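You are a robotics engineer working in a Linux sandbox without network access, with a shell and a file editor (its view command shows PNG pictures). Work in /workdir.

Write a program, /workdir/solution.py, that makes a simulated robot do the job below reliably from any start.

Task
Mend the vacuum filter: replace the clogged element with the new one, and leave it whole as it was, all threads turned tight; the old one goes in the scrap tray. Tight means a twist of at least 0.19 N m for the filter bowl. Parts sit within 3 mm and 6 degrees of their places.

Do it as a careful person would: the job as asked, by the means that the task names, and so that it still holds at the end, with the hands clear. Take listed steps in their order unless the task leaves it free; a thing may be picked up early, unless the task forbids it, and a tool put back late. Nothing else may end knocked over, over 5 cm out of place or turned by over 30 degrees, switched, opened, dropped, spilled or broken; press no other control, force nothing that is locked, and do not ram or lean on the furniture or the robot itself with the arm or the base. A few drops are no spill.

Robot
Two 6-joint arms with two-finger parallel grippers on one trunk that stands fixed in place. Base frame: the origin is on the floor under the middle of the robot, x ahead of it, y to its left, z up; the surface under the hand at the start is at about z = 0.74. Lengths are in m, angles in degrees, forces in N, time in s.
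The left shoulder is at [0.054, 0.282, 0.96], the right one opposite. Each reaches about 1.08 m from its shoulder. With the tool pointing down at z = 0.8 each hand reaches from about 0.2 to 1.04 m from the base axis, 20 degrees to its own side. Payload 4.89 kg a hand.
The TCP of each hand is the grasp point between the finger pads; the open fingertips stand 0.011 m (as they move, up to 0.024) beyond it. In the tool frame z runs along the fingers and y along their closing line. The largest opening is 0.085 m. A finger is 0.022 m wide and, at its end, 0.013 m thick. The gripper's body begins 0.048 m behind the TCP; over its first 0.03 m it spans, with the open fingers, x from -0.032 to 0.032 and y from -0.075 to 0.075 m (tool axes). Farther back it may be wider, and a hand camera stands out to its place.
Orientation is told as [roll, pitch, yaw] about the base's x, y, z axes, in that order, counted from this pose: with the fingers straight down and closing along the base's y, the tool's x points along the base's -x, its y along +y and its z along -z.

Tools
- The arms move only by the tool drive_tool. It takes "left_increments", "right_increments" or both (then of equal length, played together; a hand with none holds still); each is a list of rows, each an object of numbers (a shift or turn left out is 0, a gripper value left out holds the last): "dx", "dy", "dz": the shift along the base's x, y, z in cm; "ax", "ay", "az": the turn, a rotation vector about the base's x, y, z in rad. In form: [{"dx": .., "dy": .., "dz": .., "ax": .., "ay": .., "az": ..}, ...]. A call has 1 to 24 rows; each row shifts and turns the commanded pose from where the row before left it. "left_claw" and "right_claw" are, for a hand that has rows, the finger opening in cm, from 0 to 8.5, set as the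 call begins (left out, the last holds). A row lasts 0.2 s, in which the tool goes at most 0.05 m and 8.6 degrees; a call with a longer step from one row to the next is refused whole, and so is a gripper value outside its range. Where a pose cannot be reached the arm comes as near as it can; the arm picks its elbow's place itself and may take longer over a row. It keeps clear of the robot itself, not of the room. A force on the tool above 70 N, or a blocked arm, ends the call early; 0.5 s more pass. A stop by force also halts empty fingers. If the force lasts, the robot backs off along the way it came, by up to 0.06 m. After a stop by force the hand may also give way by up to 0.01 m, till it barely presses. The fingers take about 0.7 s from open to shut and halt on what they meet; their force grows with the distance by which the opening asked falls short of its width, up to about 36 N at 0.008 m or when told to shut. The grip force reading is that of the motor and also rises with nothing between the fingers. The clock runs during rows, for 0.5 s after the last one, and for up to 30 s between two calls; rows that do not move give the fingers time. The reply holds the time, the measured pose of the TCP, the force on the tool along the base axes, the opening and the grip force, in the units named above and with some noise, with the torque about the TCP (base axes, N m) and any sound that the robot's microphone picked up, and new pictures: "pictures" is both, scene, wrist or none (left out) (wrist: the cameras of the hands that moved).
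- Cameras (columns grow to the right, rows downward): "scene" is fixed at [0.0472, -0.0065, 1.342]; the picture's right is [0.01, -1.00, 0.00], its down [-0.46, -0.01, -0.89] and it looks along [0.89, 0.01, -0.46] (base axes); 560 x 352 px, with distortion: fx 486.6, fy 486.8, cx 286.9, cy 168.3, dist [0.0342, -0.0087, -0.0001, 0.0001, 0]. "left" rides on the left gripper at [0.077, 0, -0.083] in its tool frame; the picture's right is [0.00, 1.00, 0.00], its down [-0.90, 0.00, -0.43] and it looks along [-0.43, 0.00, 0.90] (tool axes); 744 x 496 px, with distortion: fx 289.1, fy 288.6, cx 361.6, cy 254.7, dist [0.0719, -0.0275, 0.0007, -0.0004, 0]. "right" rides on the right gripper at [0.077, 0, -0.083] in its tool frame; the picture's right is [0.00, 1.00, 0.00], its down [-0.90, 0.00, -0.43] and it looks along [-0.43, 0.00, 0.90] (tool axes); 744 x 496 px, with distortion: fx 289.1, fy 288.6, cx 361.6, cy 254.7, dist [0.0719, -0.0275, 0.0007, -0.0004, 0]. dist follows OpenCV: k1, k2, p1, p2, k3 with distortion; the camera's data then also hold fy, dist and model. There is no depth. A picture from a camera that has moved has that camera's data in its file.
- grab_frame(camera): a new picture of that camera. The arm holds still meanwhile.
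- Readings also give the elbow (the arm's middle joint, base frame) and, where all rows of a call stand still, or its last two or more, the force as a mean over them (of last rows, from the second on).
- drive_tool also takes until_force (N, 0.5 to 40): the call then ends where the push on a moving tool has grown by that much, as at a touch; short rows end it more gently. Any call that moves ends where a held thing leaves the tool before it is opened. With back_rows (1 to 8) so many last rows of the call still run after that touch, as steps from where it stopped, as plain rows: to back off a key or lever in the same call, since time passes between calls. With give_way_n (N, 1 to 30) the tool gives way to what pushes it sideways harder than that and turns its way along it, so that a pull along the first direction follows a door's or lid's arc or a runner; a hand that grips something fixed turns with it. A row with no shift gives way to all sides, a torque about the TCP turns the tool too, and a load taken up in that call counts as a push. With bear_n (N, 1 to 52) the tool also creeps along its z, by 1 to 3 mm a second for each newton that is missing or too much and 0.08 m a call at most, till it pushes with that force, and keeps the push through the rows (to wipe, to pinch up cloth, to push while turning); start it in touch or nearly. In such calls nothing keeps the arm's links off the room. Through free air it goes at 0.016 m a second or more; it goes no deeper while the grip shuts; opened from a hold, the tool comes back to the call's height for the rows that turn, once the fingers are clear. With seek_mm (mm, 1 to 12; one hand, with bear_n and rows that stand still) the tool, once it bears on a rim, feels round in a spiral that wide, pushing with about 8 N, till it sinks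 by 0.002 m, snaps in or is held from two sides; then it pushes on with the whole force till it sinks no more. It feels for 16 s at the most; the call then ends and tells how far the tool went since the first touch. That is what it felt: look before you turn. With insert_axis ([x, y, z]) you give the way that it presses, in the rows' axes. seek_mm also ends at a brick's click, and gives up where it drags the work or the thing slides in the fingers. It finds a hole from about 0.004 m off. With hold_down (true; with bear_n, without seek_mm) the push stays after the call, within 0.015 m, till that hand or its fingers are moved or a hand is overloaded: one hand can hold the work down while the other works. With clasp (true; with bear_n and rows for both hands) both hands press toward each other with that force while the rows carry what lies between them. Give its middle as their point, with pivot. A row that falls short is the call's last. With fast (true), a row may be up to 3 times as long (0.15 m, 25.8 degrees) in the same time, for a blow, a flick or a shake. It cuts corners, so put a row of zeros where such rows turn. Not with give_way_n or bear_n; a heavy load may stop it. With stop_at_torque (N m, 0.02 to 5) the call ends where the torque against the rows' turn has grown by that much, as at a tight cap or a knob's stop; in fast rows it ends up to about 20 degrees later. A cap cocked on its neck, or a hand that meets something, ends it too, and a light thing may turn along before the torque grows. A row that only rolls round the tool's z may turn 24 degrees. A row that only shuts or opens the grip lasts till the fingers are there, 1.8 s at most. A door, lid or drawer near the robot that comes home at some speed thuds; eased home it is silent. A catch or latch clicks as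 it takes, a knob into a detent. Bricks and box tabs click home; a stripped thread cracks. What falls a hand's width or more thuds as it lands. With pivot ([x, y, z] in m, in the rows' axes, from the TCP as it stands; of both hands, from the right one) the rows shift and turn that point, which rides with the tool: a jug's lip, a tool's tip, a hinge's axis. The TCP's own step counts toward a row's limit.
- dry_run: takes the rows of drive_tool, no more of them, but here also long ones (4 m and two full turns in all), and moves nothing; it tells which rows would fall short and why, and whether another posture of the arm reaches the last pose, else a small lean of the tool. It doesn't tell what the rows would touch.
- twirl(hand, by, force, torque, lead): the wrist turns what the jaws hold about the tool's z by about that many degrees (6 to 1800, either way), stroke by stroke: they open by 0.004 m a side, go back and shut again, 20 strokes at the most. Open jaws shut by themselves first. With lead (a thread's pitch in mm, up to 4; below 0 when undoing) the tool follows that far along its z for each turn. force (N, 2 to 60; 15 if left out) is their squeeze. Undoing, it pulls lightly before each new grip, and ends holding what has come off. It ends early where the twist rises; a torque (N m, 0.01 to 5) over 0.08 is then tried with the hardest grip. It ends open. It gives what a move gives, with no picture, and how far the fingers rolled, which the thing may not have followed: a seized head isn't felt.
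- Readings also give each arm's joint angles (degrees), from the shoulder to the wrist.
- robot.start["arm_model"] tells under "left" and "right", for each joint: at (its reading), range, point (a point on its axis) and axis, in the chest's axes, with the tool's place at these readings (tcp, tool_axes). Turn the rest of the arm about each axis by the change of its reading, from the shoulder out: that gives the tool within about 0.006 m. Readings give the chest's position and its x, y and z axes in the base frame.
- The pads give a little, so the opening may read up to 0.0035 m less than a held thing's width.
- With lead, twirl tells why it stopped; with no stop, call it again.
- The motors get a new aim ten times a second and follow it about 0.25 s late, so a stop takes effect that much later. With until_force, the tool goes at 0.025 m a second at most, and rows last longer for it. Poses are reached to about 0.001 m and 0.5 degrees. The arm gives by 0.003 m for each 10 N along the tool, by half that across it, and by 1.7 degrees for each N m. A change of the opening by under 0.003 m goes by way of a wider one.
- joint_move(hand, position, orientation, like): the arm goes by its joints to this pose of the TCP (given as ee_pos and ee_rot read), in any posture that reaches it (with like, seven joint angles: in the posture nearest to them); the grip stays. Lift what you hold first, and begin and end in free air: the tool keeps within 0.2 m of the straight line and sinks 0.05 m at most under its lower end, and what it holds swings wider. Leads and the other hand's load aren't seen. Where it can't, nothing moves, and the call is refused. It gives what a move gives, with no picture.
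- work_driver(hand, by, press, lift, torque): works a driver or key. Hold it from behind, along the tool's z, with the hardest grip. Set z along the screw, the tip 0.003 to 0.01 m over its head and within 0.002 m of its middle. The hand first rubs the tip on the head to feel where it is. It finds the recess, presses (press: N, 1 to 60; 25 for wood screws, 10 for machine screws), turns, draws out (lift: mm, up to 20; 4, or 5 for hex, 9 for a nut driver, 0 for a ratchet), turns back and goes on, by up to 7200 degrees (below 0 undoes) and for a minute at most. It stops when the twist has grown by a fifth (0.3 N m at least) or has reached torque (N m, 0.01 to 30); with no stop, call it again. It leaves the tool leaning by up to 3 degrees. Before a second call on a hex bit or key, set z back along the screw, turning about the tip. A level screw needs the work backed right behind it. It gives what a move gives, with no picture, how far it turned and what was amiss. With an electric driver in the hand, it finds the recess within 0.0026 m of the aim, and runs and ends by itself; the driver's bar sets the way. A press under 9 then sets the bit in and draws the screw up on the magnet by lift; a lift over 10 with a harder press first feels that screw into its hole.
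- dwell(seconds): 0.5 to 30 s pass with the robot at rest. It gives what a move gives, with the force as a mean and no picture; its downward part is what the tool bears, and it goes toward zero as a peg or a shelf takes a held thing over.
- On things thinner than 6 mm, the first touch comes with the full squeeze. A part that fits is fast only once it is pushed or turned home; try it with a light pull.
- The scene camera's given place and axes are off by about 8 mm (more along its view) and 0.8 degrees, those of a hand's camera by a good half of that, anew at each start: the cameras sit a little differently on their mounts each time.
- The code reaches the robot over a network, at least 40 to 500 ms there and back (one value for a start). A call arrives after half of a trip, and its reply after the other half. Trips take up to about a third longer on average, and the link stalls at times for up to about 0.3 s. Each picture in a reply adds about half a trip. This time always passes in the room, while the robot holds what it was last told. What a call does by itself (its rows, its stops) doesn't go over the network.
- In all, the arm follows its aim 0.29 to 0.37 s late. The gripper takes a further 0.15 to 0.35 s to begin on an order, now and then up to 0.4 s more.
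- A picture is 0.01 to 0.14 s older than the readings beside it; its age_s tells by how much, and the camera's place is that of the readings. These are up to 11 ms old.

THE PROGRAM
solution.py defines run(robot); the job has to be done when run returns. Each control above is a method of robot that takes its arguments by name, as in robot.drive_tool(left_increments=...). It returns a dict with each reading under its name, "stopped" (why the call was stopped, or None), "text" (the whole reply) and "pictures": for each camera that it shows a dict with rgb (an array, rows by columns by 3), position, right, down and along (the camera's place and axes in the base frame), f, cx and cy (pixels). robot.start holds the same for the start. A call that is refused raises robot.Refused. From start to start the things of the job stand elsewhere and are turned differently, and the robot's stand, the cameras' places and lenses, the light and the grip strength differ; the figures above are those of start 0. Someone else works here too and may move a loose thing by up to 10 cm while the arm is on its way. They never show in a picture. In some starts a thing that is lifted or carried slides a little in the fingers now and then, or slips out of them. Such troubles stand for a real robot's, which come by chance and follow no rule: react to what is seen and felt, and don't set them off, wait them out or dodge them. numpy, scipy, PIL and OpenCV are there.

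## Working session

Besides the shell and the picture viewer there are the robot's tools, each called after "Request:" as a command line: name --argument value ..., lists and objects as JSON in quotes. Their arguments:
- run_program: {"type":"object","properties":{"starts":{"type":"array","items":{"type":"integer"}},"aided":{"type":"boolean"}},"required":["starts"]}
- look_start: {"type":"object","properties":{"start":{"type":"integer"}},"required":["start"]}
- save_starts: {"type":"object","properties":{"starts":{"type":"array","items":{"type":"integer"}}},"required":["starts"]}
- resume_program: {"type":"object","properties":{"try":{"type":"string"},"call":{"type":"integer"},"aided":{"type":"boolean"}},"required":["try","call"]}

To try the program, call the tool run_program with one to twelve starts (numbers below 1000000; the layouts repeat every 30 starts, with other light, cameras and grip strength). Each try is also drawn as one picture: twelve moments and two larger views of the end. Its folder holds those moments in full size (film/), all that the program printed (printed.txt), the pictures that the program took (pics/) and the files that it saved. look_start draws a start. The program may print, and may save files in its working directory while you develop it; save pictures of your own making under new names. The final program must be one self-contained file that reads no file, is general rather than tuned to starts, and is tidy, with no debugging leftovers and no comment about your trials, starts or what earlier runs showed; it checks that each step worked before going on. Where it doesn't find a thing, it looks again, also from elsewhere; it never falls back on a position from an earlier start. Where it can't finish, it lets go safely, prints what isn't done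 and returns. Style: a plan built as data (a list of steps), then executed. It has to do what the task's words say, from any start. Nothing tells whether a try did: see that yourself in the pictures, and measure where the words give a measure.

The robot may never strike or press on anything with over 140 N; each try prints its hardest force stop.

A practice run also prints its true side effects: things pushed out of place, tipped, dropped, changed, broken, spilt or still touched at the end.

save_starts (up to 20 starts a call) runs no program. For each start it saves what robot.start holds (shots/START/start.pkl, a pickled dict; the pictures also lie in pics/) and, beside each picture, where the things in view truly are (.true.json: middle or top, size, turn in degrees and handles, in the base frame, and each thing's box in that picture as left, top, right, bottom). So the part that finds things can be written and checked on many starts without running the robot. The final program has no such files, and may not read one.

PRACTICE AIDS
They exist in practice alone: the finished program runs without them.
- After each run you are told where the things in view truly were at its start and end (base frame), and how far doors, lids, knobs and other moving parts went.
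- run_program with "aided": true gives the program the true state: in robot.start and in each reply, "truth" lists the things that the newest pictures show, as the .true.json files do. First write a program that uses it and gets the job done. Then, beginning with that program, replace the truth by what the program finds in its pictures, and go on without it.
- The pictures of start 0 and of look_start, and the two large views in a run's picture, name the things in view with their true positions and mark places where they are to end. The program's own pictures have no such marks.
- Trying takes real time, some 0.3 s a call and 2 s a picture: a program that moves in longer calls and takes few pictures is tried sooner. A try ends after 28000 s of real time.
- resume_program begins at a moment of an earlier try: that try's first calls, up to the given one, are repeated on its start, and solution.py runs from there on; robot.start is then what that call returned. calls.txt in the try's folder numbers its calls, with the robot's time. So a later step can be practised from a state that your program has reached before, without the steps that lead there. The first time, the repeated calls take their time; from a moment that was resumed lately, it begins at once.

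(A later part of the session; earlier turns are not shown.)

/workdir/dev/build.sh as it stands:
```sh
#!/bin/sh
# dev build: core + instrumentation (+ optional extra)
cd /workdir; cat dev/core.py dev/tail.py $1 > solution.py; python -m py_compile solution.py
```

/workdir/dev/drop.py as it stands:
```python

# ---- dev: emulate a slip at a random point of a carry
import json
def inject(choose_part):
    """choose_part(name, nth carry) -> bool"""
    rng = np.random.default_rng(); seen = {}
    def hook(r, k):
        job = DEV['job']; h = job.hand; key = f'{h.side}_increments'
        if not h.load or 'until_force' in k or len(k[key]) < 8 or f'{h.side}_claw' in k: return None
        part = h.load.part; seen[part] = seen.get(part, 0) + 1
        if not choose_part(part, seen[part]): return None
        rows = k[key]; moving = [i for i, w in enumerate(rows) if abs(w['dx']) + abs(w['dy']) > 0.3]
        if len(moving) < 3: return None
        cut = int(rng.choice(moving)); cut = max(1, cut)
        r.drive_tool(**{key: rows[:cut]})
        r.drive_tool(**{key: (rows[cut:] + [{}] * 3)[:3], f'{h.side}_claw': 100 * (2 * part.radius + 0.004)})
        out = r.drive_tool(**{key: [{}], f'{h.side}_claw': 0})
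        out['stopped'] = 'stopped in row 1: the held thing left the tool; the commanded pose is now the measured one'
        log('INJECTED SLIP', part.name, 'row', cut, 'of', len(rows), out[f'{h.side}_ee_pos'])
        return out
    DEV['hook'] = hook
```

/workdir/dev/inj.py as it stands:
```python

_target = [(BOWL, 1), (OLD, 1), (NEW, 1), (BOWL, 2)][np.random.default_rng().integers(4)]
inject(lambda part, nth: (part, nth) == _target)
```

Request:
run_program --starts '[66,76,73,65,67,68,75,77,78,79,90,91]'

```text
start 66: the program ran to its end; ended at 497 s after 248 calls; force stops 0; side effects: none; picture: runs/021_start66/film.png
truly, at the start (base frame, m): new element middle [0.397, 0.014, 0.766], turned -93.0 degrees; filter bowl middle [0.435, -0.1, 0.817], turned -90.0 degrees; clogged element middle [0.435, -0.1, 0.808], turned -90.0 degrees; scrap top [0.415, 0.135, 0.744], turned -90.0 degrees; wet pulp pot middle [0.465, -0.44, 0.756], turned -103.0 degrees; white sensor block middle [0.665, -0.42, 0.749], turned 12.0 degrees; scrap tray middle [0.415, 0.135, 0.757], turned -90.0 degrees; filter leaflet middle [0.681, -0.014, 0.873], turned -101.0 degrees
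truly, at the end (base frame, m): new element middle [0.435, -0.1, 0.808], turned -166.0 degrees; filter bowl middle [0.435, -0.1, 0.817], turned 1.0 degrees; clogged element middle [0.415, 0.127, 0.77], turned -90.0 degrees; scrap top [0.415, 0.135, 0.744], turned -90.0 degrees; wet pulp pot middle [0.465, -0.44, 0.756], turned -103.0 degrees; white sensor block middle [0.665, -0.42, 0.749], turned 12.0 degrees
Done: the new element is in, the old one in the tray, the bowl tight at 0.32 N m.

start 76: the program ran to its end; ended at 503 s after 270 calls; force stops 0; side effects: none; picture: runs/021_start76/film.png
truly, at the start (base frame, m): new element middle [0.903, -0.057, 0.766], turned 79.0 degrees; filter bowl middle [0.767, -0.06, 0.817], turned -135.0 degrees; clogged element middle [0.767, -0.06, 0.808], turned -135.0 degrees; scrap top [0.919, 0.12, 0.744], turned -135.0 degrees; wet pulp pot middle [0.548, -0.322, 0.756], turned -148.0 degrees
truly, at the end (base frame, m): new element middle [0.767, -0.06, 0.808], turned 63.0 degrees; filter bowl middle [0.767, -0.06, 0.817], turned -39.0 degrees; clogged element middle [0.91, 0.131, 0.77], turned -135.0 degrees; scrap top [0.919, 0.12, 0.744], turned -135.0 degrees; wet pulp pot middle [0.548, -0.322, 0.756], turned -148.0 degrees
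Done: the new element is in, the old one in the tray, the bowl tight at 0.31 N m.

start 73: the program ran to its end; ended at 482 s after 251 calls; force stops 0; side effects: none; picture: runs/021_start73/film.png
truly, at the start (base frame, m): new element middle [0.353, -0.219, 0.766], turned 97.0 degrees; filter bowl middle [0.385, 0.05, 0.817], turned -90.0 degrees; clogged element middle [0.385, 0.05, 0.808], turned -90.0 degrees; scrap top [0.365, 0.285, 0.744], turned -90.0 degrees; filter leaflet middle [0.58, 0.098, 0.873], turned -87.0 degrees; white sensor block middle [0.615, -0.27, 0.749], turned 12.0 degrees; wet pulp pot middle [0.415, -0.29, 0.756], turned -103.0 degrees; scrap tray middle [0.365, 0.285, 0.757], turned -90.0 degrees
truly, at the end (base frame, m): new element middle [0.385, 0.05, 0.808], turned 104.0 degrees; filter bowl middle [0.385, 0.05, 0.817], turned 2.0 degrees; clogged element middle [0.363, 0.287, 0.77], turned -90.0 degrees; scrap top [0.365, 0.285, 0.744], turned -90.0 degrees; wet pulp pot middle [0.415, -0.29, 0.756], turned -103.0 degrees; scrap tray middle [0.365, 0.285, 0.757], turned -90.0 degrees; white sensor block middle [0.615, -0.27, 0.749], turned 12.0 degrees
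Done: the new element is in, the old one in the tray, the bowl tight at 0.32 N m.

start 65: the program ran to its end; ended at 452 s after 252 calls; force stops 0; side effects: none; picture: runs/021_start65/film.png
truly, at the start (base frame, m): new element middle [0.512, -0.146, 0.766], turned 146.0 degrees; filter bowl middle [0.385, -0.1, 0.817], turned -90.0 degrees; clogged element middle [0.385, -0.1, 0.808], turned -90.0 degrees; scrap top [0.365, 0.135, 0.744], turned -90.0 degrees; filter leaflet middle [0.701, -0.101, 0.873], turned -97.0 degrees; white sensor block middle [0.615, -0.42, 0.749], turned 12.0 degrees; wet pulp pot middle [0.415, -0.44, 0.756], turned -103.0 degrees; scrap tray middle [0.365, 0.135, 0.757], turned -90.0 degrees
truly, at the end (base frame, m): new element middle [0.385, -0.1, 0.808], turned 132.0 degrees; filter bowl middle [0.385, -0.1, 0.817], turned -169.0 degrees; clogged element middle [0.366, 0.137, 0.77], turned -90.0 degrees; scrap top [0.365, 0.135, 0.744], turned -90.0 degrees; wet pulp pot middle [0.415, -0.44, 0.756], turned -103.0 degrees; white sensor block middle [0.615, -0.42, 0.749], turned 12.0 degrees
Done: the new element is in, the old one in the tray, the bowl tight at 0.31 N m.

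start 67: the program ran to its end; ended at 445 s after 246 calls; force stops 0; side effects: none; picture: runs/021_start67/film.png
truly, at the start (base frame, m): new element middle [0.439, -0.216, 0.766], turned -74.0 degrees; filter bowl middle [0.435, 0.0, 0.817], turned -90.0 degrees; clogged element middle [0.435, 0.0, 0.808], turned -90.0 degrees; scrap top [0.415, 0.235, 0.744], turned -90.0 degrees; filter leaflet middle [0.639, 0.008, 0.873], turned -88.0 degrees; wet pulp pot middle [0.465, -0.34, 0.756], turned -103.0 degrees; scrap tray middle [0.415, 0.235, 0.757], turned -90.0 degrees; white sensor block middle [0.665, -0.32, 0.749], turned 12.0 degrees
truly, at the end (base frame, m): new element middle [0.435, 0.0, 0.808], turned -89.0 degrees; filter bowl middle [0.435, 0.0, 0.817], turned 6.0 degrees; clogged element middle [0.417, 0.236, 0.77], turned -90.0 degrees; scrap top [0.415, 0.235, 0.744], turned -90.0 degrees; wet pulp pot middle [0.465, -0.34, 0.756], turned -103.0 degrees; scrap tray middle [0.415, 0.235, 0.757], turned -90.0 degrees; white sensor block middle [0.665, -0.32, 0.749], turned 12.0 degrees
Done: the new element is in, the old one in the tray, the bowl tight at 0.31 N m.

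start 68: the program ran to its end; ended at 483 s after 246 calls; force stops 0; side effects: none; picture: runs/021_start68/film.png
truly, at the start (base frame, m): new element middle [0.447, -0.124, 0.766], turned 70.0 degrees; filter bowl middle [0.485, 0.0, 0.817], turned -90.0 degrees; clogged element middle [0.485, 0.0, 0.808], turned -90.0 degrees; scrap top [0.465, 0.235, 0.744], turned -90.0 degrees; scrap tray middle [0.465, 0.235, 0.757], turned -90.0 degrees; wet pulp pot middle [0.515, -0.34, 0.756], turned -103.0 degrees; filter leaflet middle [0.788, 0.012, 0.873], turned -97.0 degrees; white sensor block middle [0.715, -0.32, 0.749], turned 12.0 degrees
truly, at the end (base frame, m): new element middle [0.485, 0.0, 0.808], turned 71.0 degrees; filter bowl middle [0.485, 0.0, 0.817], turned -172.0 degrees; clogged element middle [0.464, 0.236, 0.77], turned -90.0 degrees; scrap top [0.465, 0.235, 0.744], turned -90.0 degrees; wet pulp pot middle [0.515, -0.34, 0.756], turned -103.0 degrees; scrap tray middle [0.465, 0.235, 0.757], turned -90.0 degrees
Done: the new element is in, the old one in the tray, the bowl tight at 0.31 N m.

start 75: the program ran to its end; ended at 499 s after 253 calls; force stops 0; side effects: none; picture: runs/021_start75/film.png
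truly, at the start (base frame, m): new element middle [0.524, -0.162, 0.766], turned -156.0 degrees; filter bowl middle [0.435, -0.05, 0.817], turned -90.0 degrees; clogged element middle [0.435, -0.05, 0.808], turned -90.0 degrees; scrap top [0.415, 0.185, 0.744], turned -90.0 degrees; white sensor block middle [0.665, -0.37, 0.749], turned 12.0 degrees; scrap tray middle [0.415, 0.185, 0.757], turned -90.0 degrees; wet pulp pot middle [0.465, -0.39, 0.756], turned -103.0 degrees; filter leaflet middle [0.709, -0.039, 0.873], turned -89.0 degrees; paint brush middle [0.855, -0.47, 0.748], turned -110.0 degrees
truly, at the end (base frame, m): new element middle [0.435, -0.05, 0.808], turned -157.0 degrees; filter bowl middle [0.435, -0.05, 0.817], turned 7.0 degrees; clogged element middle [0.415, 0.19, 0.77], turned -90.0 degrees; scrap top [0.415, 0.185, 0.744], turned -90.0 degrees; wet pulp pot middle [0.465, -0.39, 0.756], turned -103.0 degrees; white sensor block middle [0.665, -0.37, 0.749], turned 12.0 degrees; scrap tray middle [0.415, 0.185, 0.757], turned -90.0 degrees
Done: the new element is in, the old one in the tray, the bowl tight at 0.32 N m.

start 77: the program ran to its end; ended at 520 s after 278 calls; force stops 0; side effects: none; picture: runs/021_start77/film.png
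truly, at the start (base frame, m): new element middle [0.271, -0.157, 0.766], turned -31.0 degrees; filter bowl middle [0.385, 0.05, 0.817], turned -90.0 degrees; clogged element middle [0.385, 0.05, 0.808], turned -90.0 degrees; scrap top [0.365, 0.285, 0.744], turned -90.0 degrees; filter leaflet middle [0.579, 0.164, 0.873], turned -86.0 degrees; scrap tray middle [0.365, 0.285, 0.757], turned -90.0 degrees; white sensor block middle [0.615, -0.27, 0.749], turned 12.0 degrees; wet pulp pot middle [0.415, -0.29, 0.756], turned -103.0 degrees
truly, at the end (base frame, m): new element middle [0.385, 0.05, 0.808], turned -31.0 degrees; filter bowl middle [0.385, 0.05, 0.817], turned 7.0 degrees; clogged element middle [0.356, 0.283, 0.77], turned 177.0 degrees; scrap top [0.365, 0.285, 0.744], turned -90.0 degrees; wet pulp pot middle [0.415, -0.29, 0.756], turned -103.0 degrees; scrap tray middle [0.365, 0.285, 0.757], turned -90.0 degrees; filter leaflet middle [0.579, 0.164, 0.873], turned -86.0 degrees; white sensor block middle [0.615, -0.27, 0.749], turned 12.0 degrees
Trouble while trying to put the clogged element in the scrap tray: the clogged element slipped out of the fingers.
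Done: the new element is in, the old one in the tray, the bowl tight at 0.32 N m.

start 78: the program ran to its end; ended at 506 s after 247 calls; force stops 0; side effects: none; picture: runs/021_start78/film.png
truly, at the start (base frame, m): new element middle [0.514, -0.029, 0.766], turned -130.0 degrees; filter bowl middle [0.435, 0.0, 0.817], turned -90.0 degrees; clogged element middle [0.435, 0.0, 0.808], turned -90.0 degrees; scrap top [0.415, 0.235, 0.744], turned -90.0 degrees; filter leaflet middle [0.691, -0.014, 0.873], turned -96.0 degrees; white sensor block middle [0.665, -0.32, 0.749], turned 12.0 degrees; scrap tray middle [0.415, 0.235, 0.757], turned -90.0 degrees; wet pulp pot middle [0.465, -0.34, 0.756], turned -103.0 degrees
truly, at the end (base frame, m): new element middle [0.435, 0.0, 0.808], turned -131.0 degrees; filter bowl middle [0.435, 0.0, 0.817], turned -167.0 degrees; clogged element middle [0.418, 0.236, 0.77], turned -90.0 degrees; scrap top [0.415, 0.235, 0.744], turned -90.0 degrees; wet pulp pot middle [0.465, -0.34, 0.756], turned -103.0 degrees; scrap tray middle [0.415, 0.235, 0.757], turned -90.0 degrees; white sensor block middle [0.665, -0.32, 0.749], turned 12.0 degrees
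Done: the new element is in, the old one in the tray, the bowl tight at 0.31 N m.

start 79: the program ran to its end; ended at 555 s after 285 calls; force stops 0; side effects: none; picture: runs/021_start79/film.png
truly, at the start (base frame, m): new element middle [0.384, -0.258, 0.766], turned -16.0 degrees; filter bowl middle [0.385, 0.0, 0.817], turned -90.0 degrees; clogged element middle [0.385, 0.0, 0.808], turned -90.0 degrees; scrap top [0.365, 0.235, 0.744], turned -90.0 degrees; filter leaflet middle [0.592, 0.117, 0.873], turned -93.0 degrees; scrap tray middle [0.365, 0.235, 0.757], turned -90.0 degrees; white sensor block middle [0.615, -0.32, 0.749], turned 12.0 degrees; wet pulp pot middle [0.415, -0.34, 0.756], turned -103.0 degrees
truly, at the end (base frame, m): new element middle [0.385, 0.0, 0.808], turned -15.0 degrees; filter bowl middle [0.385, 0.0, 0.817], turned -170.0 degrees; clogged element middle [0.367, 0.23, 0.77], turned -90.0 degrees; scrap top [0.365, 0.235, 0.744], turned -90.0 degrees; wet pulp pot middle [0.415, -0.34, 0.756], turned -103.0 degrees; scrap tray middle [0.365, 0.235, 0.757], turned -90.0 degrees; white sensor block middle [0.615, -0.32, 0.749], turned 12.0 degrees
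Trouble while trying to unscrew the bowl and stand it aside: the bowl slipped out of the fingers.
Done: the new element is in, the old one in the tray, the bowl tight at 0.32 N m.

start 90: the program ran to its end; ended at 583 s after 270 calls; force stops 0; side effects: none; picture: runs/021_start90/film.png
truly, at the start (base frame, m): new element middle [0.878, -0.087, 0.766], turned 84.0 degrees; filter bowl middle [0.767, -0.06, 0.817], turned -135.0 degrees; clogged element middle [0.767, -0.06, 0.808], turned -135.0 degrees; scrap top [0.919, 0.12, 0.744], turned -135.0 degrees; wet pulp pot middle [0.548, -0.322, 0.756], turned -148.0 degrees; white sensor block middle [0.703, -0.449, 0.749], turned -33.0 degrees
truly, at the end (base frame, m): new element middle [0.767, -0.06, 0.808], turned 84.0 degrees; filter bowl middle [0.767, -0.06, 0.817], turned -38.0 degrees; clogged element middle [0.908, 0.132, 0.77], turned -135.0 degrees; scrap top [0.919, 0.12, 0.744], turned -135.0 degrees; wet pulp pot middle [0.548, -0.322, 0.756], turned -148.0 degrees
Done: the new element is in, the old one in the tray, the bowl tight at 0.32 N m.

start 91: the program ran to its end; ended at 501 s after 246 calls; force stops 0; side effects: none; picture: runs/021_start91/film.png
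truly, at the start (base frame, m): new element middle [0.335, -0.189, 0.766], turned -168.0 degrees; filter bowl middle [0.385, 0.0, 0.817], turned -90.0 degrees; clogged element middle [0.385, 0.0, 0.808], turned -90.0 degrees; scrap top [0.365, 0.235, 0.744], turned -90.0 degrees; white sensor block middle [0.615, -0.32, 0.749], turned 12.0 degrees; filter leaflet middle [0.575, 0.006, 0.873], turned -80.0 degrees; paint brush middle [0.805, -0.42, 0.748], turned -110.0 degrees; wet pulp pot middle [0.415, -0.34, 0.756], turned -103.0 degrees; scrap tray middle [0.365, 0.235, 0.757], turned -90.0 degrees
truly, at the end (base frame, m): new element middle [0.385, 0.0, 0.808], turned -167.0 degrees; filter bowl middle [0.385, 0.0, 0.817], turned -174.0 degrees; clogged element middle [0.366, 0.239, 0.77], turned -90.0 degrees; scrap top [0.365, 0.235, 0.744], turned -90.0 degrees; wet pulp pot middle [0.415, -0.34, 0.756], turned -103.0 degrees; scrap tray middle [0.365, 0.235, 0.757], turned -90.0 degrees; white sensor block middle [0.615, -0.32, 0.749], turned 12.0 degrees
Done: the new element is in, the old one in the tray, the bowl tight at 0.33 N m.
```

View /workdir/runs/021_start79/film.png

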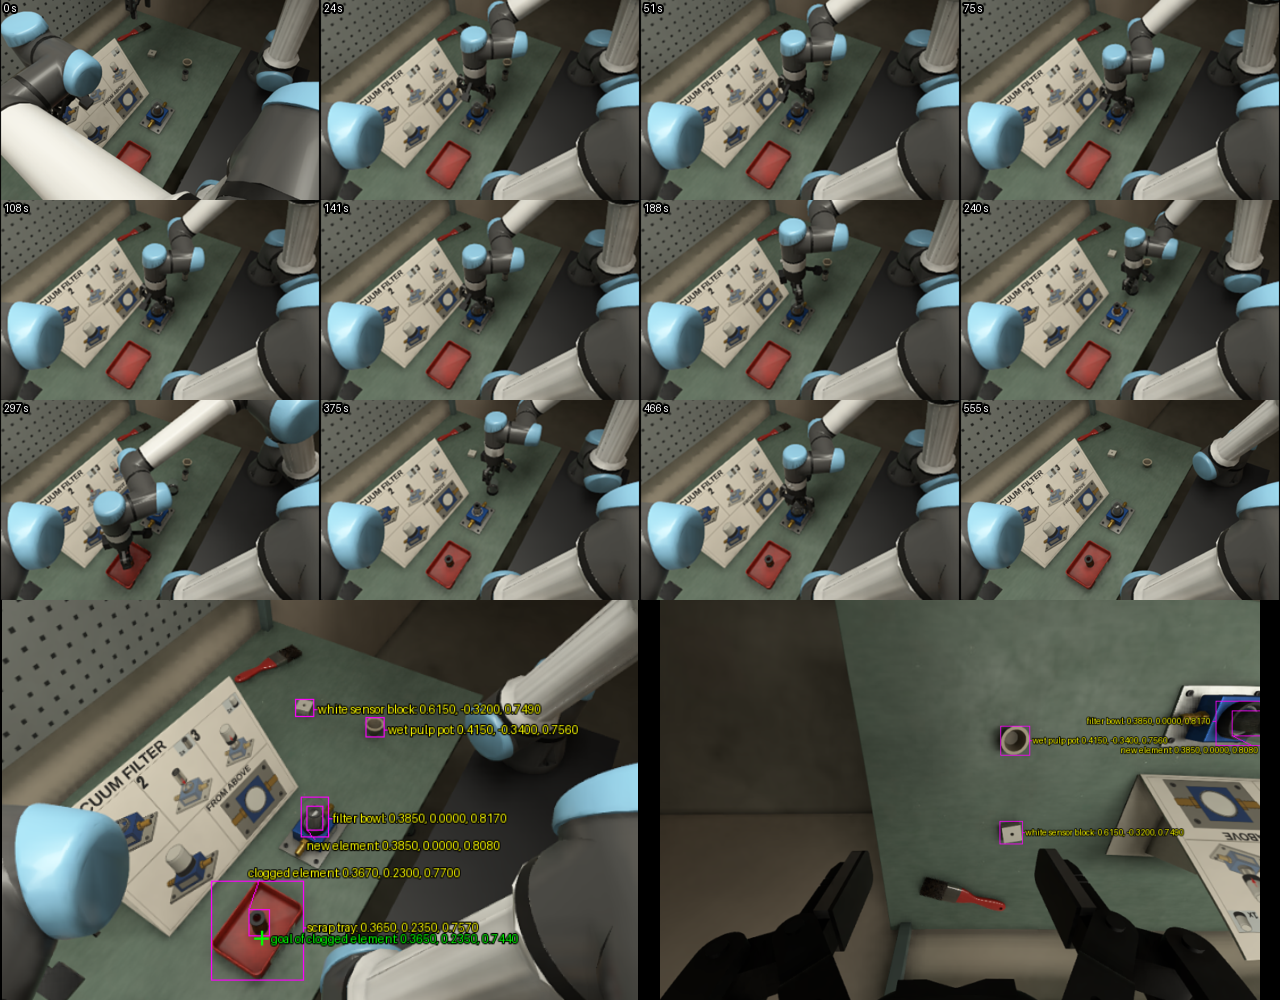

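```bash
cd /workdir; cp solution.py dev/solution_ok1.py; ls runs | sed 's/_start.*//' | uniq | tr '\n' ' '; ls dev; grep -A22 ">> put seat" runs/020_start70/log.txt | grep -v VIEW | cut -c1-220 | head -64
```

```text
002 003 004 005 006 007 008 009 010 011 012 013 014 015 016 017 018 019 020 021 NOTES.md
build.sh
cam.py
close.pkl
collect.py
core.py
core_mid.py
core_v1.py
core_v2.py
core_v3.py
drop.py
e1.py
e2.py
e3.py
e4.py
e5.py
e6.py
e7.py
e8.py
e9.py
ed.py
full.py
hc.py
hg.py
hw.py
inj.py
lib0.py
lib1.py
mkclose.py
mkset.py
mkspots.py
mont.py
mounts.pkl
o2.py
off.py
p1_vision.py
py
scene_a.png
scene_b.png
set.json
set.pkl
sheet.py
solution_ok1.py
t1.py
t2.py
t3.py
t4.py
t5.py
t6.py
tail.py
v1.py
v10.py
v11.py
v2.py
v3.py
v4.py
v5.py
v6.py
v7.py
v8.py
v9.py
w.png
>> put seat
  164 r t=303.0 n=1  p=[0.4743, -0.2, 0.8093] r=[0.2, 0.1, 0.4] F=[-0.9, 0.3, -0.1] M=[-0.02, -0.03, 0.0] gap=0.0302
   * choose 0.3s (11, [0.435, -0.05, 0.822, 0.324, 0.0], 0.049, 'awk', np.float64(0.0))
  166 r t=306.8 n=14  p=[0.4355, -0.0503, 0.8635] r=[0.2, 0.0, 0.4] F=[0.4, -0.2, 0.1] M=[0.01, -0.02, 0.01] gap=0.0302
  167 r t=307.9 n=1 {'until_force': 4} p=[0.4356, -0.0516, 0.8583] r=[0.2, 0.0, 0.4] F=[0.5, 0.8, -0.1] M=[-0.01, 0.0, 0.01] gap=0.0302
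  168 r t=308.9 n=1 {'until_force': 4} p=[0.4335, -0.0501, 0.8521] r=[0.2, 0.0, 0.4] F=[-0.6, 0.2, -0.9] M=[0.01, -0.01, 0.03] gap=0.0302
  169 r t=310.0 n=1 {'until_force': 4} p=[0.4351, -0.0496, 0.8452] r=[0.1, 0.0, 0.4] F=[0.5, 0.6, -0.2] M=[-0.01, 0.03, -0.02] gap=0.0302
  170 r t=311.0 n=1 {'until_force': 4} p=[0.4352, -0.0512, 0.8399] r=[0.2, 0.0, 0.4] F=[-0.3, -0.7, 0.0] M=[-0.03, -0.06, 0.02] gap=0.0302
  171 r t=312.1 n=1 {'until_force': 4} p=[0.4355, -0.0503, 0.8343] r=[0.2, 0.0, 0.4] F=[0.8, 0.4, 0.6] M=[0.04, -0.03, -0.01] gap=0.0302
  172 r t=313.1 n=1 {'until_force': 4} p=[0.4353, -0.0504, 0.8272] r=[0.2, 0.0, 0.4] F=[-0.1, 0.7, -0.1] M=[-0.02, 0.01, -0.03] gap=0.0302
  173 r t=314.6 n=1 {'until_force': 4} p=[0.4353, -0.0495, 0.8223] r=[0.2, 0.0, 0.4] F=[0.2, 0.5, 0.3] M=[0.02, 0.0, 0.01] gap=0.0302
      TEXT ['stopped in row 1 (right hand): TOUCH']
  174 r t=317.0 n=8 {'insert_axis': [0, 0, -1], 'bear_n': 8} p=[0.4354, -0.0494, 0.8223] r=[0.1, 0.0, 0.4] F=[-1.8, -1.1, 7.8] M=[-0.08, 0.08, 0.03] gap=0.0302
  175 r t=318.8 n=1 {'right_claw': 4.92} p=[0.4354, -0.0495, 0.8223] r=[0.1, 0.0, 0.4] F=[0.4, 0.2, -0.1] M=[0.0, 0.02, 0.03] gap=0.0502
  176 r t=320.0 n=2  p=[0.435, -0.0512, 0.8808] r=[-0.3, 0.0, 0.4] F=[-0.3, 0.7, 0.3] M=[0.02, -0.01, 0.0] gap=0.0502
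==== CHECK seat the new element
   * choose 0.3s (28, [0.435, -0.05, 0.904, -44.676, 0.0], 0.085, 'awk', np.float64(0.0))
  178 r t=323.3 n=8 {'right_claw': 8.5} p=[0.4346, -0.0507, 0.9025] r=[-0.3, -0.1, 44.9] F=[0.2, -0.6, -0.5] M=[0.01, -0.01, 0.01] gap=0.0851
  180 r t=327.2 n=14 {'right_claw': 8.5} p=[0.4344, -0.0504, 0.9024] r=[-0.4, -0.1, -44.8] F=[-0.9, 0.1, -0.2] M=[-0.01, 0.01, 0.01] gap=0.0851
   * find_site 0.4s ('tray', [0.405, 0.172, 14.67], 0.49)
   * likely_poses 0.7s ('the new element', 1053, [([0.435, -0.05, 0.808], 0, 0.81)])
--
>> put seat
  204 r t=359.1 n=1  p=[0.5604, -0.0397, 0.8083] r=[-0.4, -0.1, 0.4] F=[0.3, 0.4, -1.4] M=[-0.03, 0.01, -0.01] gap=0.0535
   * choose 0.2s (11, [0.435, -0.05, 0.832, 0.324, 0.0], 0.076, 'awk', np.float64(0.0))
  206 r t=362.9 n=14  p=[0.4361, -0.0502, 0.9014] r=[-0.1, 0.1, 0.4] F=[0.1, 0.4, -0.3] M=[-0.02, -0.02, -0.02] gap=0.0535
  207 r t=364.0 n=1 {'until_force': 4} p=[0.4355, -0.0507, 0.8963] r=[-0.1, 0.0, 0.4] F=[0.2, 0.3, -1.1] M=[0.02, 0.01, -0.02] gap=0.0535
  208 r t=365.1 n=1 {'until_force': 4} p=[0.4348, -0.0506, 0.8892] r=[-0.1, 0.1, 0.4] F=[-0.1, 0.4, -0.7] M=[-0.02, 0.0, 0.01] gap=0.0535
  209 r t=366.1 n=1 {'until_force': 4} p=[0.4346, -0.0513, 0.8821] r=[-0.1, 0.1, 0.4] F=[0.4, 0.5, -0.2] M=[-0.03, 0.02, -0.02] gap=0.0535
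  210 r t=367.2 n=1 {'until_force': 4} p=[0.4349, -0.0512, 0.8765] r=[-0.1, 0.1, 0.4] F=[-0.4, -0.4, -1.2] M=[-0.02, 0.01, 0.02] gap=0.0535
  211 r t=368.3 n=1 {'until_force': 4} p=[0.435, -0.048, 0.8709] r=[-0.1, 0.1, 0.4] F=[-0.1, 0.4, -1.3] M=[-0.01, -0.01, -0.04] gap=0.0535
  212 r t=369.4 n=1 {'until_force': 4} p=[0.435, -0.0504, 0.8648] r=[-0.1, 0.1, 0.4] F=[-0.4, 0.3, 0.4] M=[-0.02, -0.01, 0.03] gap=0.0535
  213 r t=370.4 n=1 {'until_force': 4} p=[0.4354, -0.0489, 0.8586] r=[-0.1, 0.1, 0.4] F=[-0.1, 0.1, -0.9] M=[-0.01, 0.0, 0.01] gap=0.0535
  214 r t=371.5 n=1 {'until_force': 4} p=[0.435, -0.0515, 0.8503] r=[-0.1, 0.1, 0.4] F=[-0.3, -0.5, -0.8] M=[0.0, -0.01, -0.01] gap=0.0535
  215 r t=372.6 n=1 {'until_force': 4} p=[0.4342, -0.0493, 0.8444] r=[-0.1, 0.1, 0.4] F=[0.1, 0.3, -0.6] M=[0.01, -0.01, 0.01] gap=0.0535
  216 r t=373.6 n=1 {'until_force': 4} p=[0.4362, -0.0506, 0.8381] r=[-0.1, 0.0, 0.4] F=[0.1, 0.1, -1.4] M=[0.01, -0.02, 0.0] gap=0.0535
  217 r t=375.0 n=1 {'until_force': 4} p=[0.4339, -0.0501, 0.8325] r=[-0.1, 0.1, 0.4] F=[1.1, 1.2, 0.7] M=[-0.03, 0.03, 0.03] gap=0.0535
      TEXT ['stopped in row 1 (right hand): TOUCH']
  218 r t=377.4 n=8 {'insert_axis': [0, 0, -1], 'bear_n': 8} p=[0.4339, -0.0501, 0.8324] r=[-0.1, 0.1, 0.4] F=[-4.2, -0.3, 8.0] M=[0.0, 0.06, -0.01] gap=0.0535
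  219 r t=379.3 n=1 {'right_claw': 7.249999999999999} p=[0.4338, -0.0501, 0.8325] r=[-0.1, 0.1, 0.4] F=[-0.2, 0.4, -0.3] M=[-0.03, 0.06, 0.0] gap=0.0722
  220 r t=380.5 n=2  p=[0.4336, -0.0501, 0.9042] r=[0.0, -0.1, 0.3] F=[0.2, -0.6, 0.8] M=[-0.01, -0.02, 0.01] gap=0.0722
==== CHECK put the bowl back on its neck
   * choose 0.3s (28, [0.435, -0.05, 0.931, 45.324, 0.0], 0.085, 'awk', np.float64(0.0))
  222 r t=383.5 n=8 {'right_claw': 8.5} p=[0.4332, -0.0499, 0.9285] r=[0.1, -0.1, -44.8] F=[0.0, -0.3, -0.3] M=[-0.02, -0.01, 0.05] gap=0.0853
```

```bash
cd /workdir; ls runs/021_start79 runs/021_start79/pics | head -30
```

```text
runs/021_start79:
calls.txt
film
film.png
pics
printed.txt
solution.py

runs/021_start79/pics:
000_left.json
000_left.png
000_right.json
000_right.png
000_scene.json
000_scene.png
008_right.json
008_right.png
010_right.json
010_right.png
013_right.json
013_right.png
017_right.json
017_right.png
019_right.json
019_right.png
022_right.json
022_right.png
024_right.json
024_right.png
028_right.json
```

```bash
cd /workdir; sh dev/build.sh "dev/drop.py dev/inj.py"
```

```text
(no output)
```

Request:
run_program --starts '[92,93,94,95,96,97,98,99,100,101,102,103]' --aided true

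```text
start 92: the program ran to its end; ended at 502 s after 289 calls; force stops 0; side effects: none; picture: runs/022_start92/film.png
truly, at the start (base frame, m): new element middle [0.6, -0.012, 0.766], turned 106.0 degrees; filter bowl middle [0.485, 0.1, 0.817], turned -90.0 degrees; clogged element middle [0.485, 0.1, 0.808], turned -90.0 degrees; scrap top [0.465, 0.335, 0.744], turned -90.0 degrees; wet pulp pot middle [0.515, -0.24, 0.756], turned -103.0 degrees; filter leaflet middle [0.762, 0.065, 0.873], turned -91.0 degrees; scrap tray middle [0.465, 0.335, 0.757], turned -90.0 degrees; white sensor block middle [0.715, -0.22, 0.749], turned 12.0 degrees
truly, at the end (base frame, m): new element middle [0.485, 0.1, 0.808], turned 106.0 degrees; filter bowl middle [0.485, 0.1, 0.817], turned 64.0 degrees; clogged element middle [0.463, 0.335, 0.77], turned -102.0 degrees; scrap top [0.465, 0.335, 0.744], turned -90.0 degrees; scrap tray middle [0.465, 0.335, 0.757], turned -90.0 degrees; wet pulp pot middle [0.515, -0.24, 0.756], turned -103.0 degrees
Trouble while trying to unscrew the bowl and stand it aside: the bowl slipped out of the fingers.
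Done: the new element is in, the old one in the tray, the bowl tight at 0.32 N m.

start 93: the program ran to its end; ended at 754 s after 405 calls; force stops 0; side effects: none; picture: runs/022_start93/film.png
truly, at the start (base frame, m): new element middle [0.638, -0.107, 0.766], turned 88.0 degrees; filter bowl middle [0.767, -0.06, 0.817], turned -135.0 degrees; clogged element middle [0.767, -0.06, 0.808], turned -135.0 degrees; scrap top [0.919, 0.12, 0.744], turned -135.0 degrees; wet pulp pot middle [0.548, -0.322, 0.756], turned -148.0 degrees; white sensor block middle [0.703, -0.449, 0.749], turned -33.0 degrees; filter leaflet middle [0.925, -0.158, 0.873], turned -130.0 degrees; scrap tray middle [0.919, 0.12, 0.757], turned -135.0 degrees
truly, at the end (base frame, m): new element middle [0.767, -0.06, 0.808], turned 94.0 degrees; filter bowl middle [0.767, -0.06, 0.817], turned -73.0 degrees; clogged element middle [0.909, 0.134, 0.759], turned 136.0 degrees; scrap top [0.919, 0.12, 0.744], turned -135.0 degrees; wet pulp pot middle [0.548, -0.322, 0.756], turned -148.0 degrees
Trouble while trying to unscrew the bowl and stand it aside: the bowl slipped out of the fingers.
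Trouble while trying to put the clogged element in the scrap tray: the clogged element slipped out of the fingers.
Trouble while trying to put the bowl back on its neck: the bowl slipped out of the fingers.
Done: the new element is in, the old one in the tray, the bowl tight at 0.31 N m.

start 94: the program ran to its end; ended at 619 s after 327 calls; force stops 0; side effects: none; picture: runs/022_start94/film.png
truly, at the start (base frame, m): new element middle [0.285, -0.22, 0.766], turned 157.0 degrees; filter bowl middle [0.385, 0.0, 0.817], turned -90.0 degrees; clogged element middle [0.385, 0.0, 0.808], turned -90.0 degrees; scrap top [0.365, 0.235, 0.744], turned -90.0 degrees; white sensor block middle [0.615, -0.32, 0.749], turned 12.0 degrees; wet pulp pot middle [0.415, -0.34, 0.756], turned -103.0 degrees; filter leaflet middle [0.567, -0.023, 0.873], turned -95.0 degrees; scrap tray middle [0.365, 0.235, 0.757], turned -90.0 degrees
truly, at the end (base frame, m): new element middle [0.385, 0.0, 0.808], turned -139.0 degrees; filter bowl middle [0.385, 0.0, 0.817], turned 6.0 degrees; clogged element middle [0.366, 0.238, 0.77], turned -90.0 degrees; scrap top [0.365, 0.235, 0.744], turned -90.0 degrees; wet pulp pot middle [0.415, -0.34, 0.756], turned -103.0 degrees; scrap tray middle [0.365, 0.235, 0.757], turned -90.0 degrees; white sensor block middle [0.615, -0.32, 0.749], turned 12.0 degrees
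Trouble while trying to seat the new element: the new element slipped out of the fingers.
Done: the new element is in, the old one in the tray, the bowl tight at 0.32 N m.

start 95: the program ran to its end; ended at 641 s after 318 calls; force stops 0; side effects: none; picture: runs/022_start95/film.png
truly, at the start (base frame, m): new element middle [0.512, -0.146, 0.766], turned 146.0 degrees; filter bowl middle [0.385, -0.1, 0.817], turned -90.0 degrees; clogged element middle [0.385, -0.1, 0.808], turned -90.0 degrees; scrap top [0.365, 0.135, 0.744], turned -90.0 degrees; wet pulp pot middle [0.415, -0.44, 0.756], turned -103.0 degrees; white sensor block middle [0.615, -0.42, 0.749], turned 12.0 degrees; filter leaflet middle [0.701, -0.101, 0.873], turned -97.0 degrees; scrap tray middle [0.365, 0.135, 0.757], turned -90.0 degrees
truly, at the end (base frame, m): new element middle [0.385, -0.1, 0.808], turned 146.0 degrees; filter bowl middle [0.385, -0.1, 0.817], turned 162.0 degrees; clogged element middle [0.368, 0.139, 0.77], turned -90.0 degrees; scrap top [0.365, 0.135, 0.744], turned -90.0 degrees; wet pulp pot middle [0.415, -0.44, 0.756], turned -103.0 degrees; white sensor block middle [0.615, -0.42, 0.749], turned 12.0 degrees
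Trouble while trying to unscrew the bowl and stand it aside: the bowl slipped out of the fingers.
Done: the new element is in, the old one in the tray, the bowl tight at 0.31 N m.

start 96: the program ran to its end; ended at 688 s after 324 calls; force stops 0; side effects: none; picture: runs/022_start96/film.png
truly, at the start (base frame, m): new element middle [0.397, 0.014, 0.766], turned -93.0 degrees; filter bowl middle [0.435, -0.1, 0.817], turned -90.0 degrees; clogged element middle [0.435, -0.1, 0.808], turned -90.0 degrees; scrap top [0.415, 0.135, 0.744], turned -90.0 degrees; white sensor block middle [0.665, -0.42, 0.749], turned 12.0 degrees; wet pulp pot middle [0.465, -0.44, 0.756], turned -103.0 degrees; filter leaflet middle [0.681, -0.014, 0.873], turned -101.0 degrees; scrap tray middle [0.415, 0.135, 0.757], turned -90.0 degrees; paint brush middle [0.855, -0.52, 0.748], turned -110.0 degrees
truly, at the end (base frame, m): new element middle [0.435, -0.1, 0.808], turned -48.0 degrees; filter bowl middle [0.435, -0.1, 0.817], turned 151.0 degrees; clogged element middle [0.414, 0.138, 0.77], turned -91.0 degrees; scrap top [0.415, 0.135, 0.744], turned -90.0 degrees; wet pulp pot middle [0.465, -0.44, 0.756], turned -103.0 degrees; white sensor block middle [0.665, -0.42, 0.749], turned 12.0 degrees
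Trouble while trying to put the bowl back on its neck: the bowl slipped out of the fingers.
Done: the new element is in, the old one in the tray, the bowl tight at 0.31 N m.

start 97: the program ran to its end; ended at 1540 s after 704 calls; force stops 0; side effects: vf bowl on the floor; picture: runs/022_start97/film.png
truly, at the start (base frame, m): new element middle [0.439, -0.216, 0.766], turned -74.0 degrees; filter bowl middle [0.435, 0.0, 0.817], turned -90.0 degrees; clogged element middle [0.435, 0.0, 0.808], turned -90.0 degrees; scrap top [0.415, 0.235, 0.744], turned -90.0 degrees; white sensor block middle [0.665, -0.32, 0.749], turned 12.0 degrees; wet pulp pot middle [0.465, -0.34, 0.756], turned -103.0 degrees; filter leaflet middle [0.639, 0.008, 0.873], turned -88.0 degrees; scrap tray middle [0.415, 0.235, 0.757], turned -90.0 degrees; paint brush middle [0.855, -0.42, 0.748], turned -110.0 degrees
truly, at the end (base frame, m): clogged element middle [0.416, 0.237, 0.77], turned -90.0 degrees; scrap top [0.415, 0.235, 0.744], turned -90.0 degrees; paint brush middle [0.855, -0.42, 0.748], turned -110.0 degrees; white sensor block middle [0.665, -0.32, 0.749], turned 12.0 degrees; wet pulp pot middle [0.465, -0.34, 0.756], turned -103.0 degrees; scrap tray middle [0.415, 0.235, 0.757], turned -90.0 degrees
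Trouble while trying to put the bowl back on its neck: the bowl slipped out of the fingers.
Trouble while trying to unscrew the bowl and stand it aside: the bowl was not found.
Trouble while trying to unscrew the bowl and stand it aside: the bowl was not found.

start 98: the program ran to its end; ended at 537 s after 302 calls; force stops 0; side effects: none; picture: runs/022_start98/film.png
truly, at the start (base frame, m): new element middle [0.447, -0.124, 0.766], turned 70.0 degrees; filter bowl middle [0.485, 0.0, 0.817], turned -90.0 degrees; clogged element middle [0.485, 0.0, 0.808], turned -90.0 degrees; scrap top [0.465, 0.235, 0.744], turned -90.0 degrees; scrap tray middle [0.465, 0.235, 0.757], turned -90.0 degrees; white sensor block middle [0.715, -0.32, 0.749], turned 12.0 degrees; wet pulp pot middle [0.515, -0.34, 0.756], turned -103.0 degrees; filter leaflet middle [0.788, 0.012, 0.873], turned -97.0 degrees
truly, at the end (base frame, m): new element middle [0.485, 0.0, 0.808], turned 68.0 degrees; filter bowl middle [0.485, 0.0, 0.817], turned 43.0 degrees; clogged element middle [0.464, 0.232, 0.77], turned -90.0 degrees; scrap top [0.465, 0.235, 0.744], turned -90.0 degrees; wet pulp pot middle [0.515, -0.34, 0.756], turned -103.0 degrees; scrap tray middle [0.465, 0.235, 0.757], turned -90.0 degrees
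Trouble while trying to unscrew the bowl and stand it aside: the bowl slipped out of the fingers.
Trouble while trying to unscrew the bowl and stand it aside: the bowl is no longer seen where it was.
Done: the new element is in, the old one in the tray, the bowl tight at 0.31 N m.

start 99: the program ran to its end; ended at 500 s after 255 calls; force stops 0; side effects: none; picture: runs/022_start99/film.png
truly, at the start (base frame, m): new element middle [0.324, -0.184, 0.766], turned -127.0 degrees; filter bowl middle [0.435, -0.05, 0.817], turned -90.0 degrees; clogged element middle [0.435, -0.05, 0.808], turned -90.0 degrees; scrap top [0.415, 0.185, 0.744], turned -90.0 degrees; filter leaflet middle [0.66, 0.022, 0.873], turned -104.0 degrees; scrap tray middle [0.415, 0.185, 0.757], turned -90.0 degrees; wet pulp pot middle [0.465, -0.39, 0.756], turned -103.0 degrees; white sensor block middle [0.665, -0.37, 0.749], turned 12.0 degrees
truly, at the end (base frame, m): new element middle [0.435, -0.05, 0.808], turned -127.0 degrees; filter bowl middle [0.435, -0.05, 0.817], turned 7.0 degrees; clogged element middle [0.416, 0.191, 0.77], turned -81.0 degrees; scrap top [0.415, 0.185, 0.744], turned -90.0 degrees; wet pulp pot middle [0.465, -0.39, 0.756], turned -103.0 degrees; white sensor block middle [0.665, -0.37, 0.749], turned 12.0 degrees; scrap tray middle [0.415, 0.185, 0.757], turned -90.0 degrees
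Trouble while trying to unscrew the bowl and stand it aside: the bowl slipped out of the fingers.
Done: the new element is in, the old one in the tray, the bowl tight at 0.32 N m.

start 100: the program ran to its end; ended at 587 s after 329 calls; force stops 0; side effects: none; picture: runs/022_start100/film.png
truly, at the start (base frame, m): new element middle [0.475, -0.199, 0.766], turned -93.0 degrees; filter bowl middle [0.435, -0.05, 0.817], turned -90.0 degrees; clogged element middle [0.435, -0.05, 0.808], turned -90.0 degrees; scrap top [0.415, 0.185, 0.744], turned -90.0 degrees; filter leaflet middle [0.719, 0.061, 0.873], turned -83.0 degrees; scrap tray middle [0.415, 0.185, 0.757], turned -90.0 degrees; wet pulp pot middle [0.465, -0.39, 0.756], turned -103.0 degrees; white sensor block middle [0.665, -0.37, 0.749], turned 12.0 degrees
truly, at the end (base frame, m): new element middle [0.435, -0.05, 0.808], turned -94.0 degrees; filter bowl middle [0.435, -0.05, 0.817], turned 95.0 degrees; clogged element middle [0.414, 0.189, 0.77], turned -90.0 degrees; scrap top [0.415, 0.185, 0.744], turned -90.0 degrees; wet pulp pot middle [0.465, -0.39, 0.756], turned -103.0 degrees; white sensor block middle [0.665, -0.37, 0.749], turned 12.0 degrees; scrap tray middle [0.415, 0.185, 0.757], turned -90.0 degrees
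Trouble while trying to put the bowl back on its neck: the bowl slipped out of the fingers.
Done: the new element is in, the old one in the tray, the bowl tight at 0.33 N m.

start 101: the program ran to its end; ended at 644 s after 345 calls; force stops 0; side effects: none; picture: runs/022_start101/film.png
truly, at the start (base frame, m): new element middle [0.462, -0.258, 0.766], turned -109.0 degrees; filter bowl middle [0.485, -0.1, 0.817], turned -90.0 degrees; clogged element middle [0.485, -0.1, 0.808], turned -90.0 degrees; scrap top [0.465, 0.135, 0.744], turned -90.0 degrees; wet pulp pot middle [0.515, -0.44, 0.756], turned -103.0 degrees; filter leaflet middle [0.701, -0.042, 0.873], turned -82.0 degrees; scrap tray middle [0.465, 0.135, 0.757], turned -90.0 degrees; white sensor block middle [0.715, -0.42, 0.749], turned 12.0 degrees
truly, at the end (base frame, m): new element middle [0.485, -0.1, 0.808], turned -108.0 degrees; filter bowl middle [0.485, -0.1, 0.817], turned 6.0 degrees; clogged element middle [0.469, 0.142, 0.759], turned -90.0 degrees; scrap top [0.465, 0.136, 0.744], turned -90.0 degrees; wet pulp pot middle [0.515, -0.44, 0.756], turned -103.0 degrees
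Trouble while trying to put the clogged element in the scrap tray: the clogged element slipped out of the fingers.
Trouble while trying to put the clogged element in the scrap tray: the clogged element is no longer seen where it was.
Trouble while trying to seat the new element: the fingers closed to 0.000 m, which is not on the new element.
Done: the new element is in, the old one in the tray, the bowl tight at 0.31 N m.

start 102: the program ran to its end; ended at 513 s after 295 calls; force stops 0; side effects: none; picture: runs/022_start102/film.png
truly, at the start (base frame, m): new element middle [0.418, -0.319, 0.766], turned 177.0 degrees; filter bowl middle [0.385, -0.05, 0.817], turned -90.0 degrees; clogged element middle [0.385, -0.05, 0.808], turned -90.0 degrees; filter leaflet middle [0.574, 0.014, 0.873], turned -95.0 degrees; white sensor block middle [0.615, -0.37, 0.749], turned 12.0 degrees; scrap tray middle [0.365, 0.185, 0.757], turned -90.0 degrees; paint brush middle [0.805, -0.47, 0.748], turned -110.0 degrees; wet pulp pot middle [0.415, -0.39, 0.756], turned -103.0 degrees
truly, at the end (base frame, m): new element middle [0.385, -0.05, 0.808], turned 166.0 degrees; filter bowl middle [0.385, -0.05, 0.817], turned -163.0 degrees; clogged element middle [0.366, 0.188, 0.77], turned -90.0 degrees; wet pulp pot middle [0.415, -0.39, 0.756], turned -103.0 degrees; white sensor block middle [0.615, -0.37, 0.749], turned 12.0 degrees; scrap tray middle [0.365, 0.185, 0.757], turned -90.0 degrees
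Trouble while trying to put the bowl back on its neck: the bowl slipped out of the fingers.
Done: the new element is in, the old one in the tray, the bowl tight at 0.33 N m.

start 103: the program ran to its end; ended at 448 s after 251 calls; force stops 0; side effects: none; picture: runs/022_start103/film.png
truly, at the start (base frame, m): new element middle [0.353, -0.219, 0.766], turned 97.0 degrees; filter bowl middle [0.385, 0.05, 0.817], turned -90.0 degrees; clogged element middle [0.385, 0.05, 0.808], turned -90.0 degrees; scrap top [0.365, 0.285, 0.744], turned -90.0 degrees; white sensor block middle [0.615, -0.27, 0.749], turned 12.0 degrees; filter leaflet middle [0.58, 0.098, 0.873], turned -87.0 degrees; wet pulp pot middle [0.415, -0.29, 0.756], turned -103.0 degrees; scrap tray middle [0.365, 0.285, 0.757], turned -90.0 degrees; paint brush middle [0.805, -0.37, 0.748], turned -110.0 degrees
truly, at the end (base frame, m): new element middle [0.385, 0.05, 0.808], turned 99.0 degrees; filter bowl middle [0.385, 0.05, 0.817], turned 12.0 degrees; clogged element middle [0.37, 0.286, 0.77], turned -90.0 degrees; scrap top [0.365, 0.285, 0.744], turned -90.0 degrees; wet pulp pot middle [0.415, -0.29, 0.756], turned -103.0 degrees; scrap tray middle [0.365, 0.285, 0.757], turned -90.0 degrees; white sensor block middle [0.615, -0.27, 0.749], turned 12.0 degrees
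Trouble while trying to unscrew the bowl and stand it aside: the bowl slipped out of the fingers.
Done: the new element is in, the old one in the tray, the bowl tight at 0.32 N m.
```

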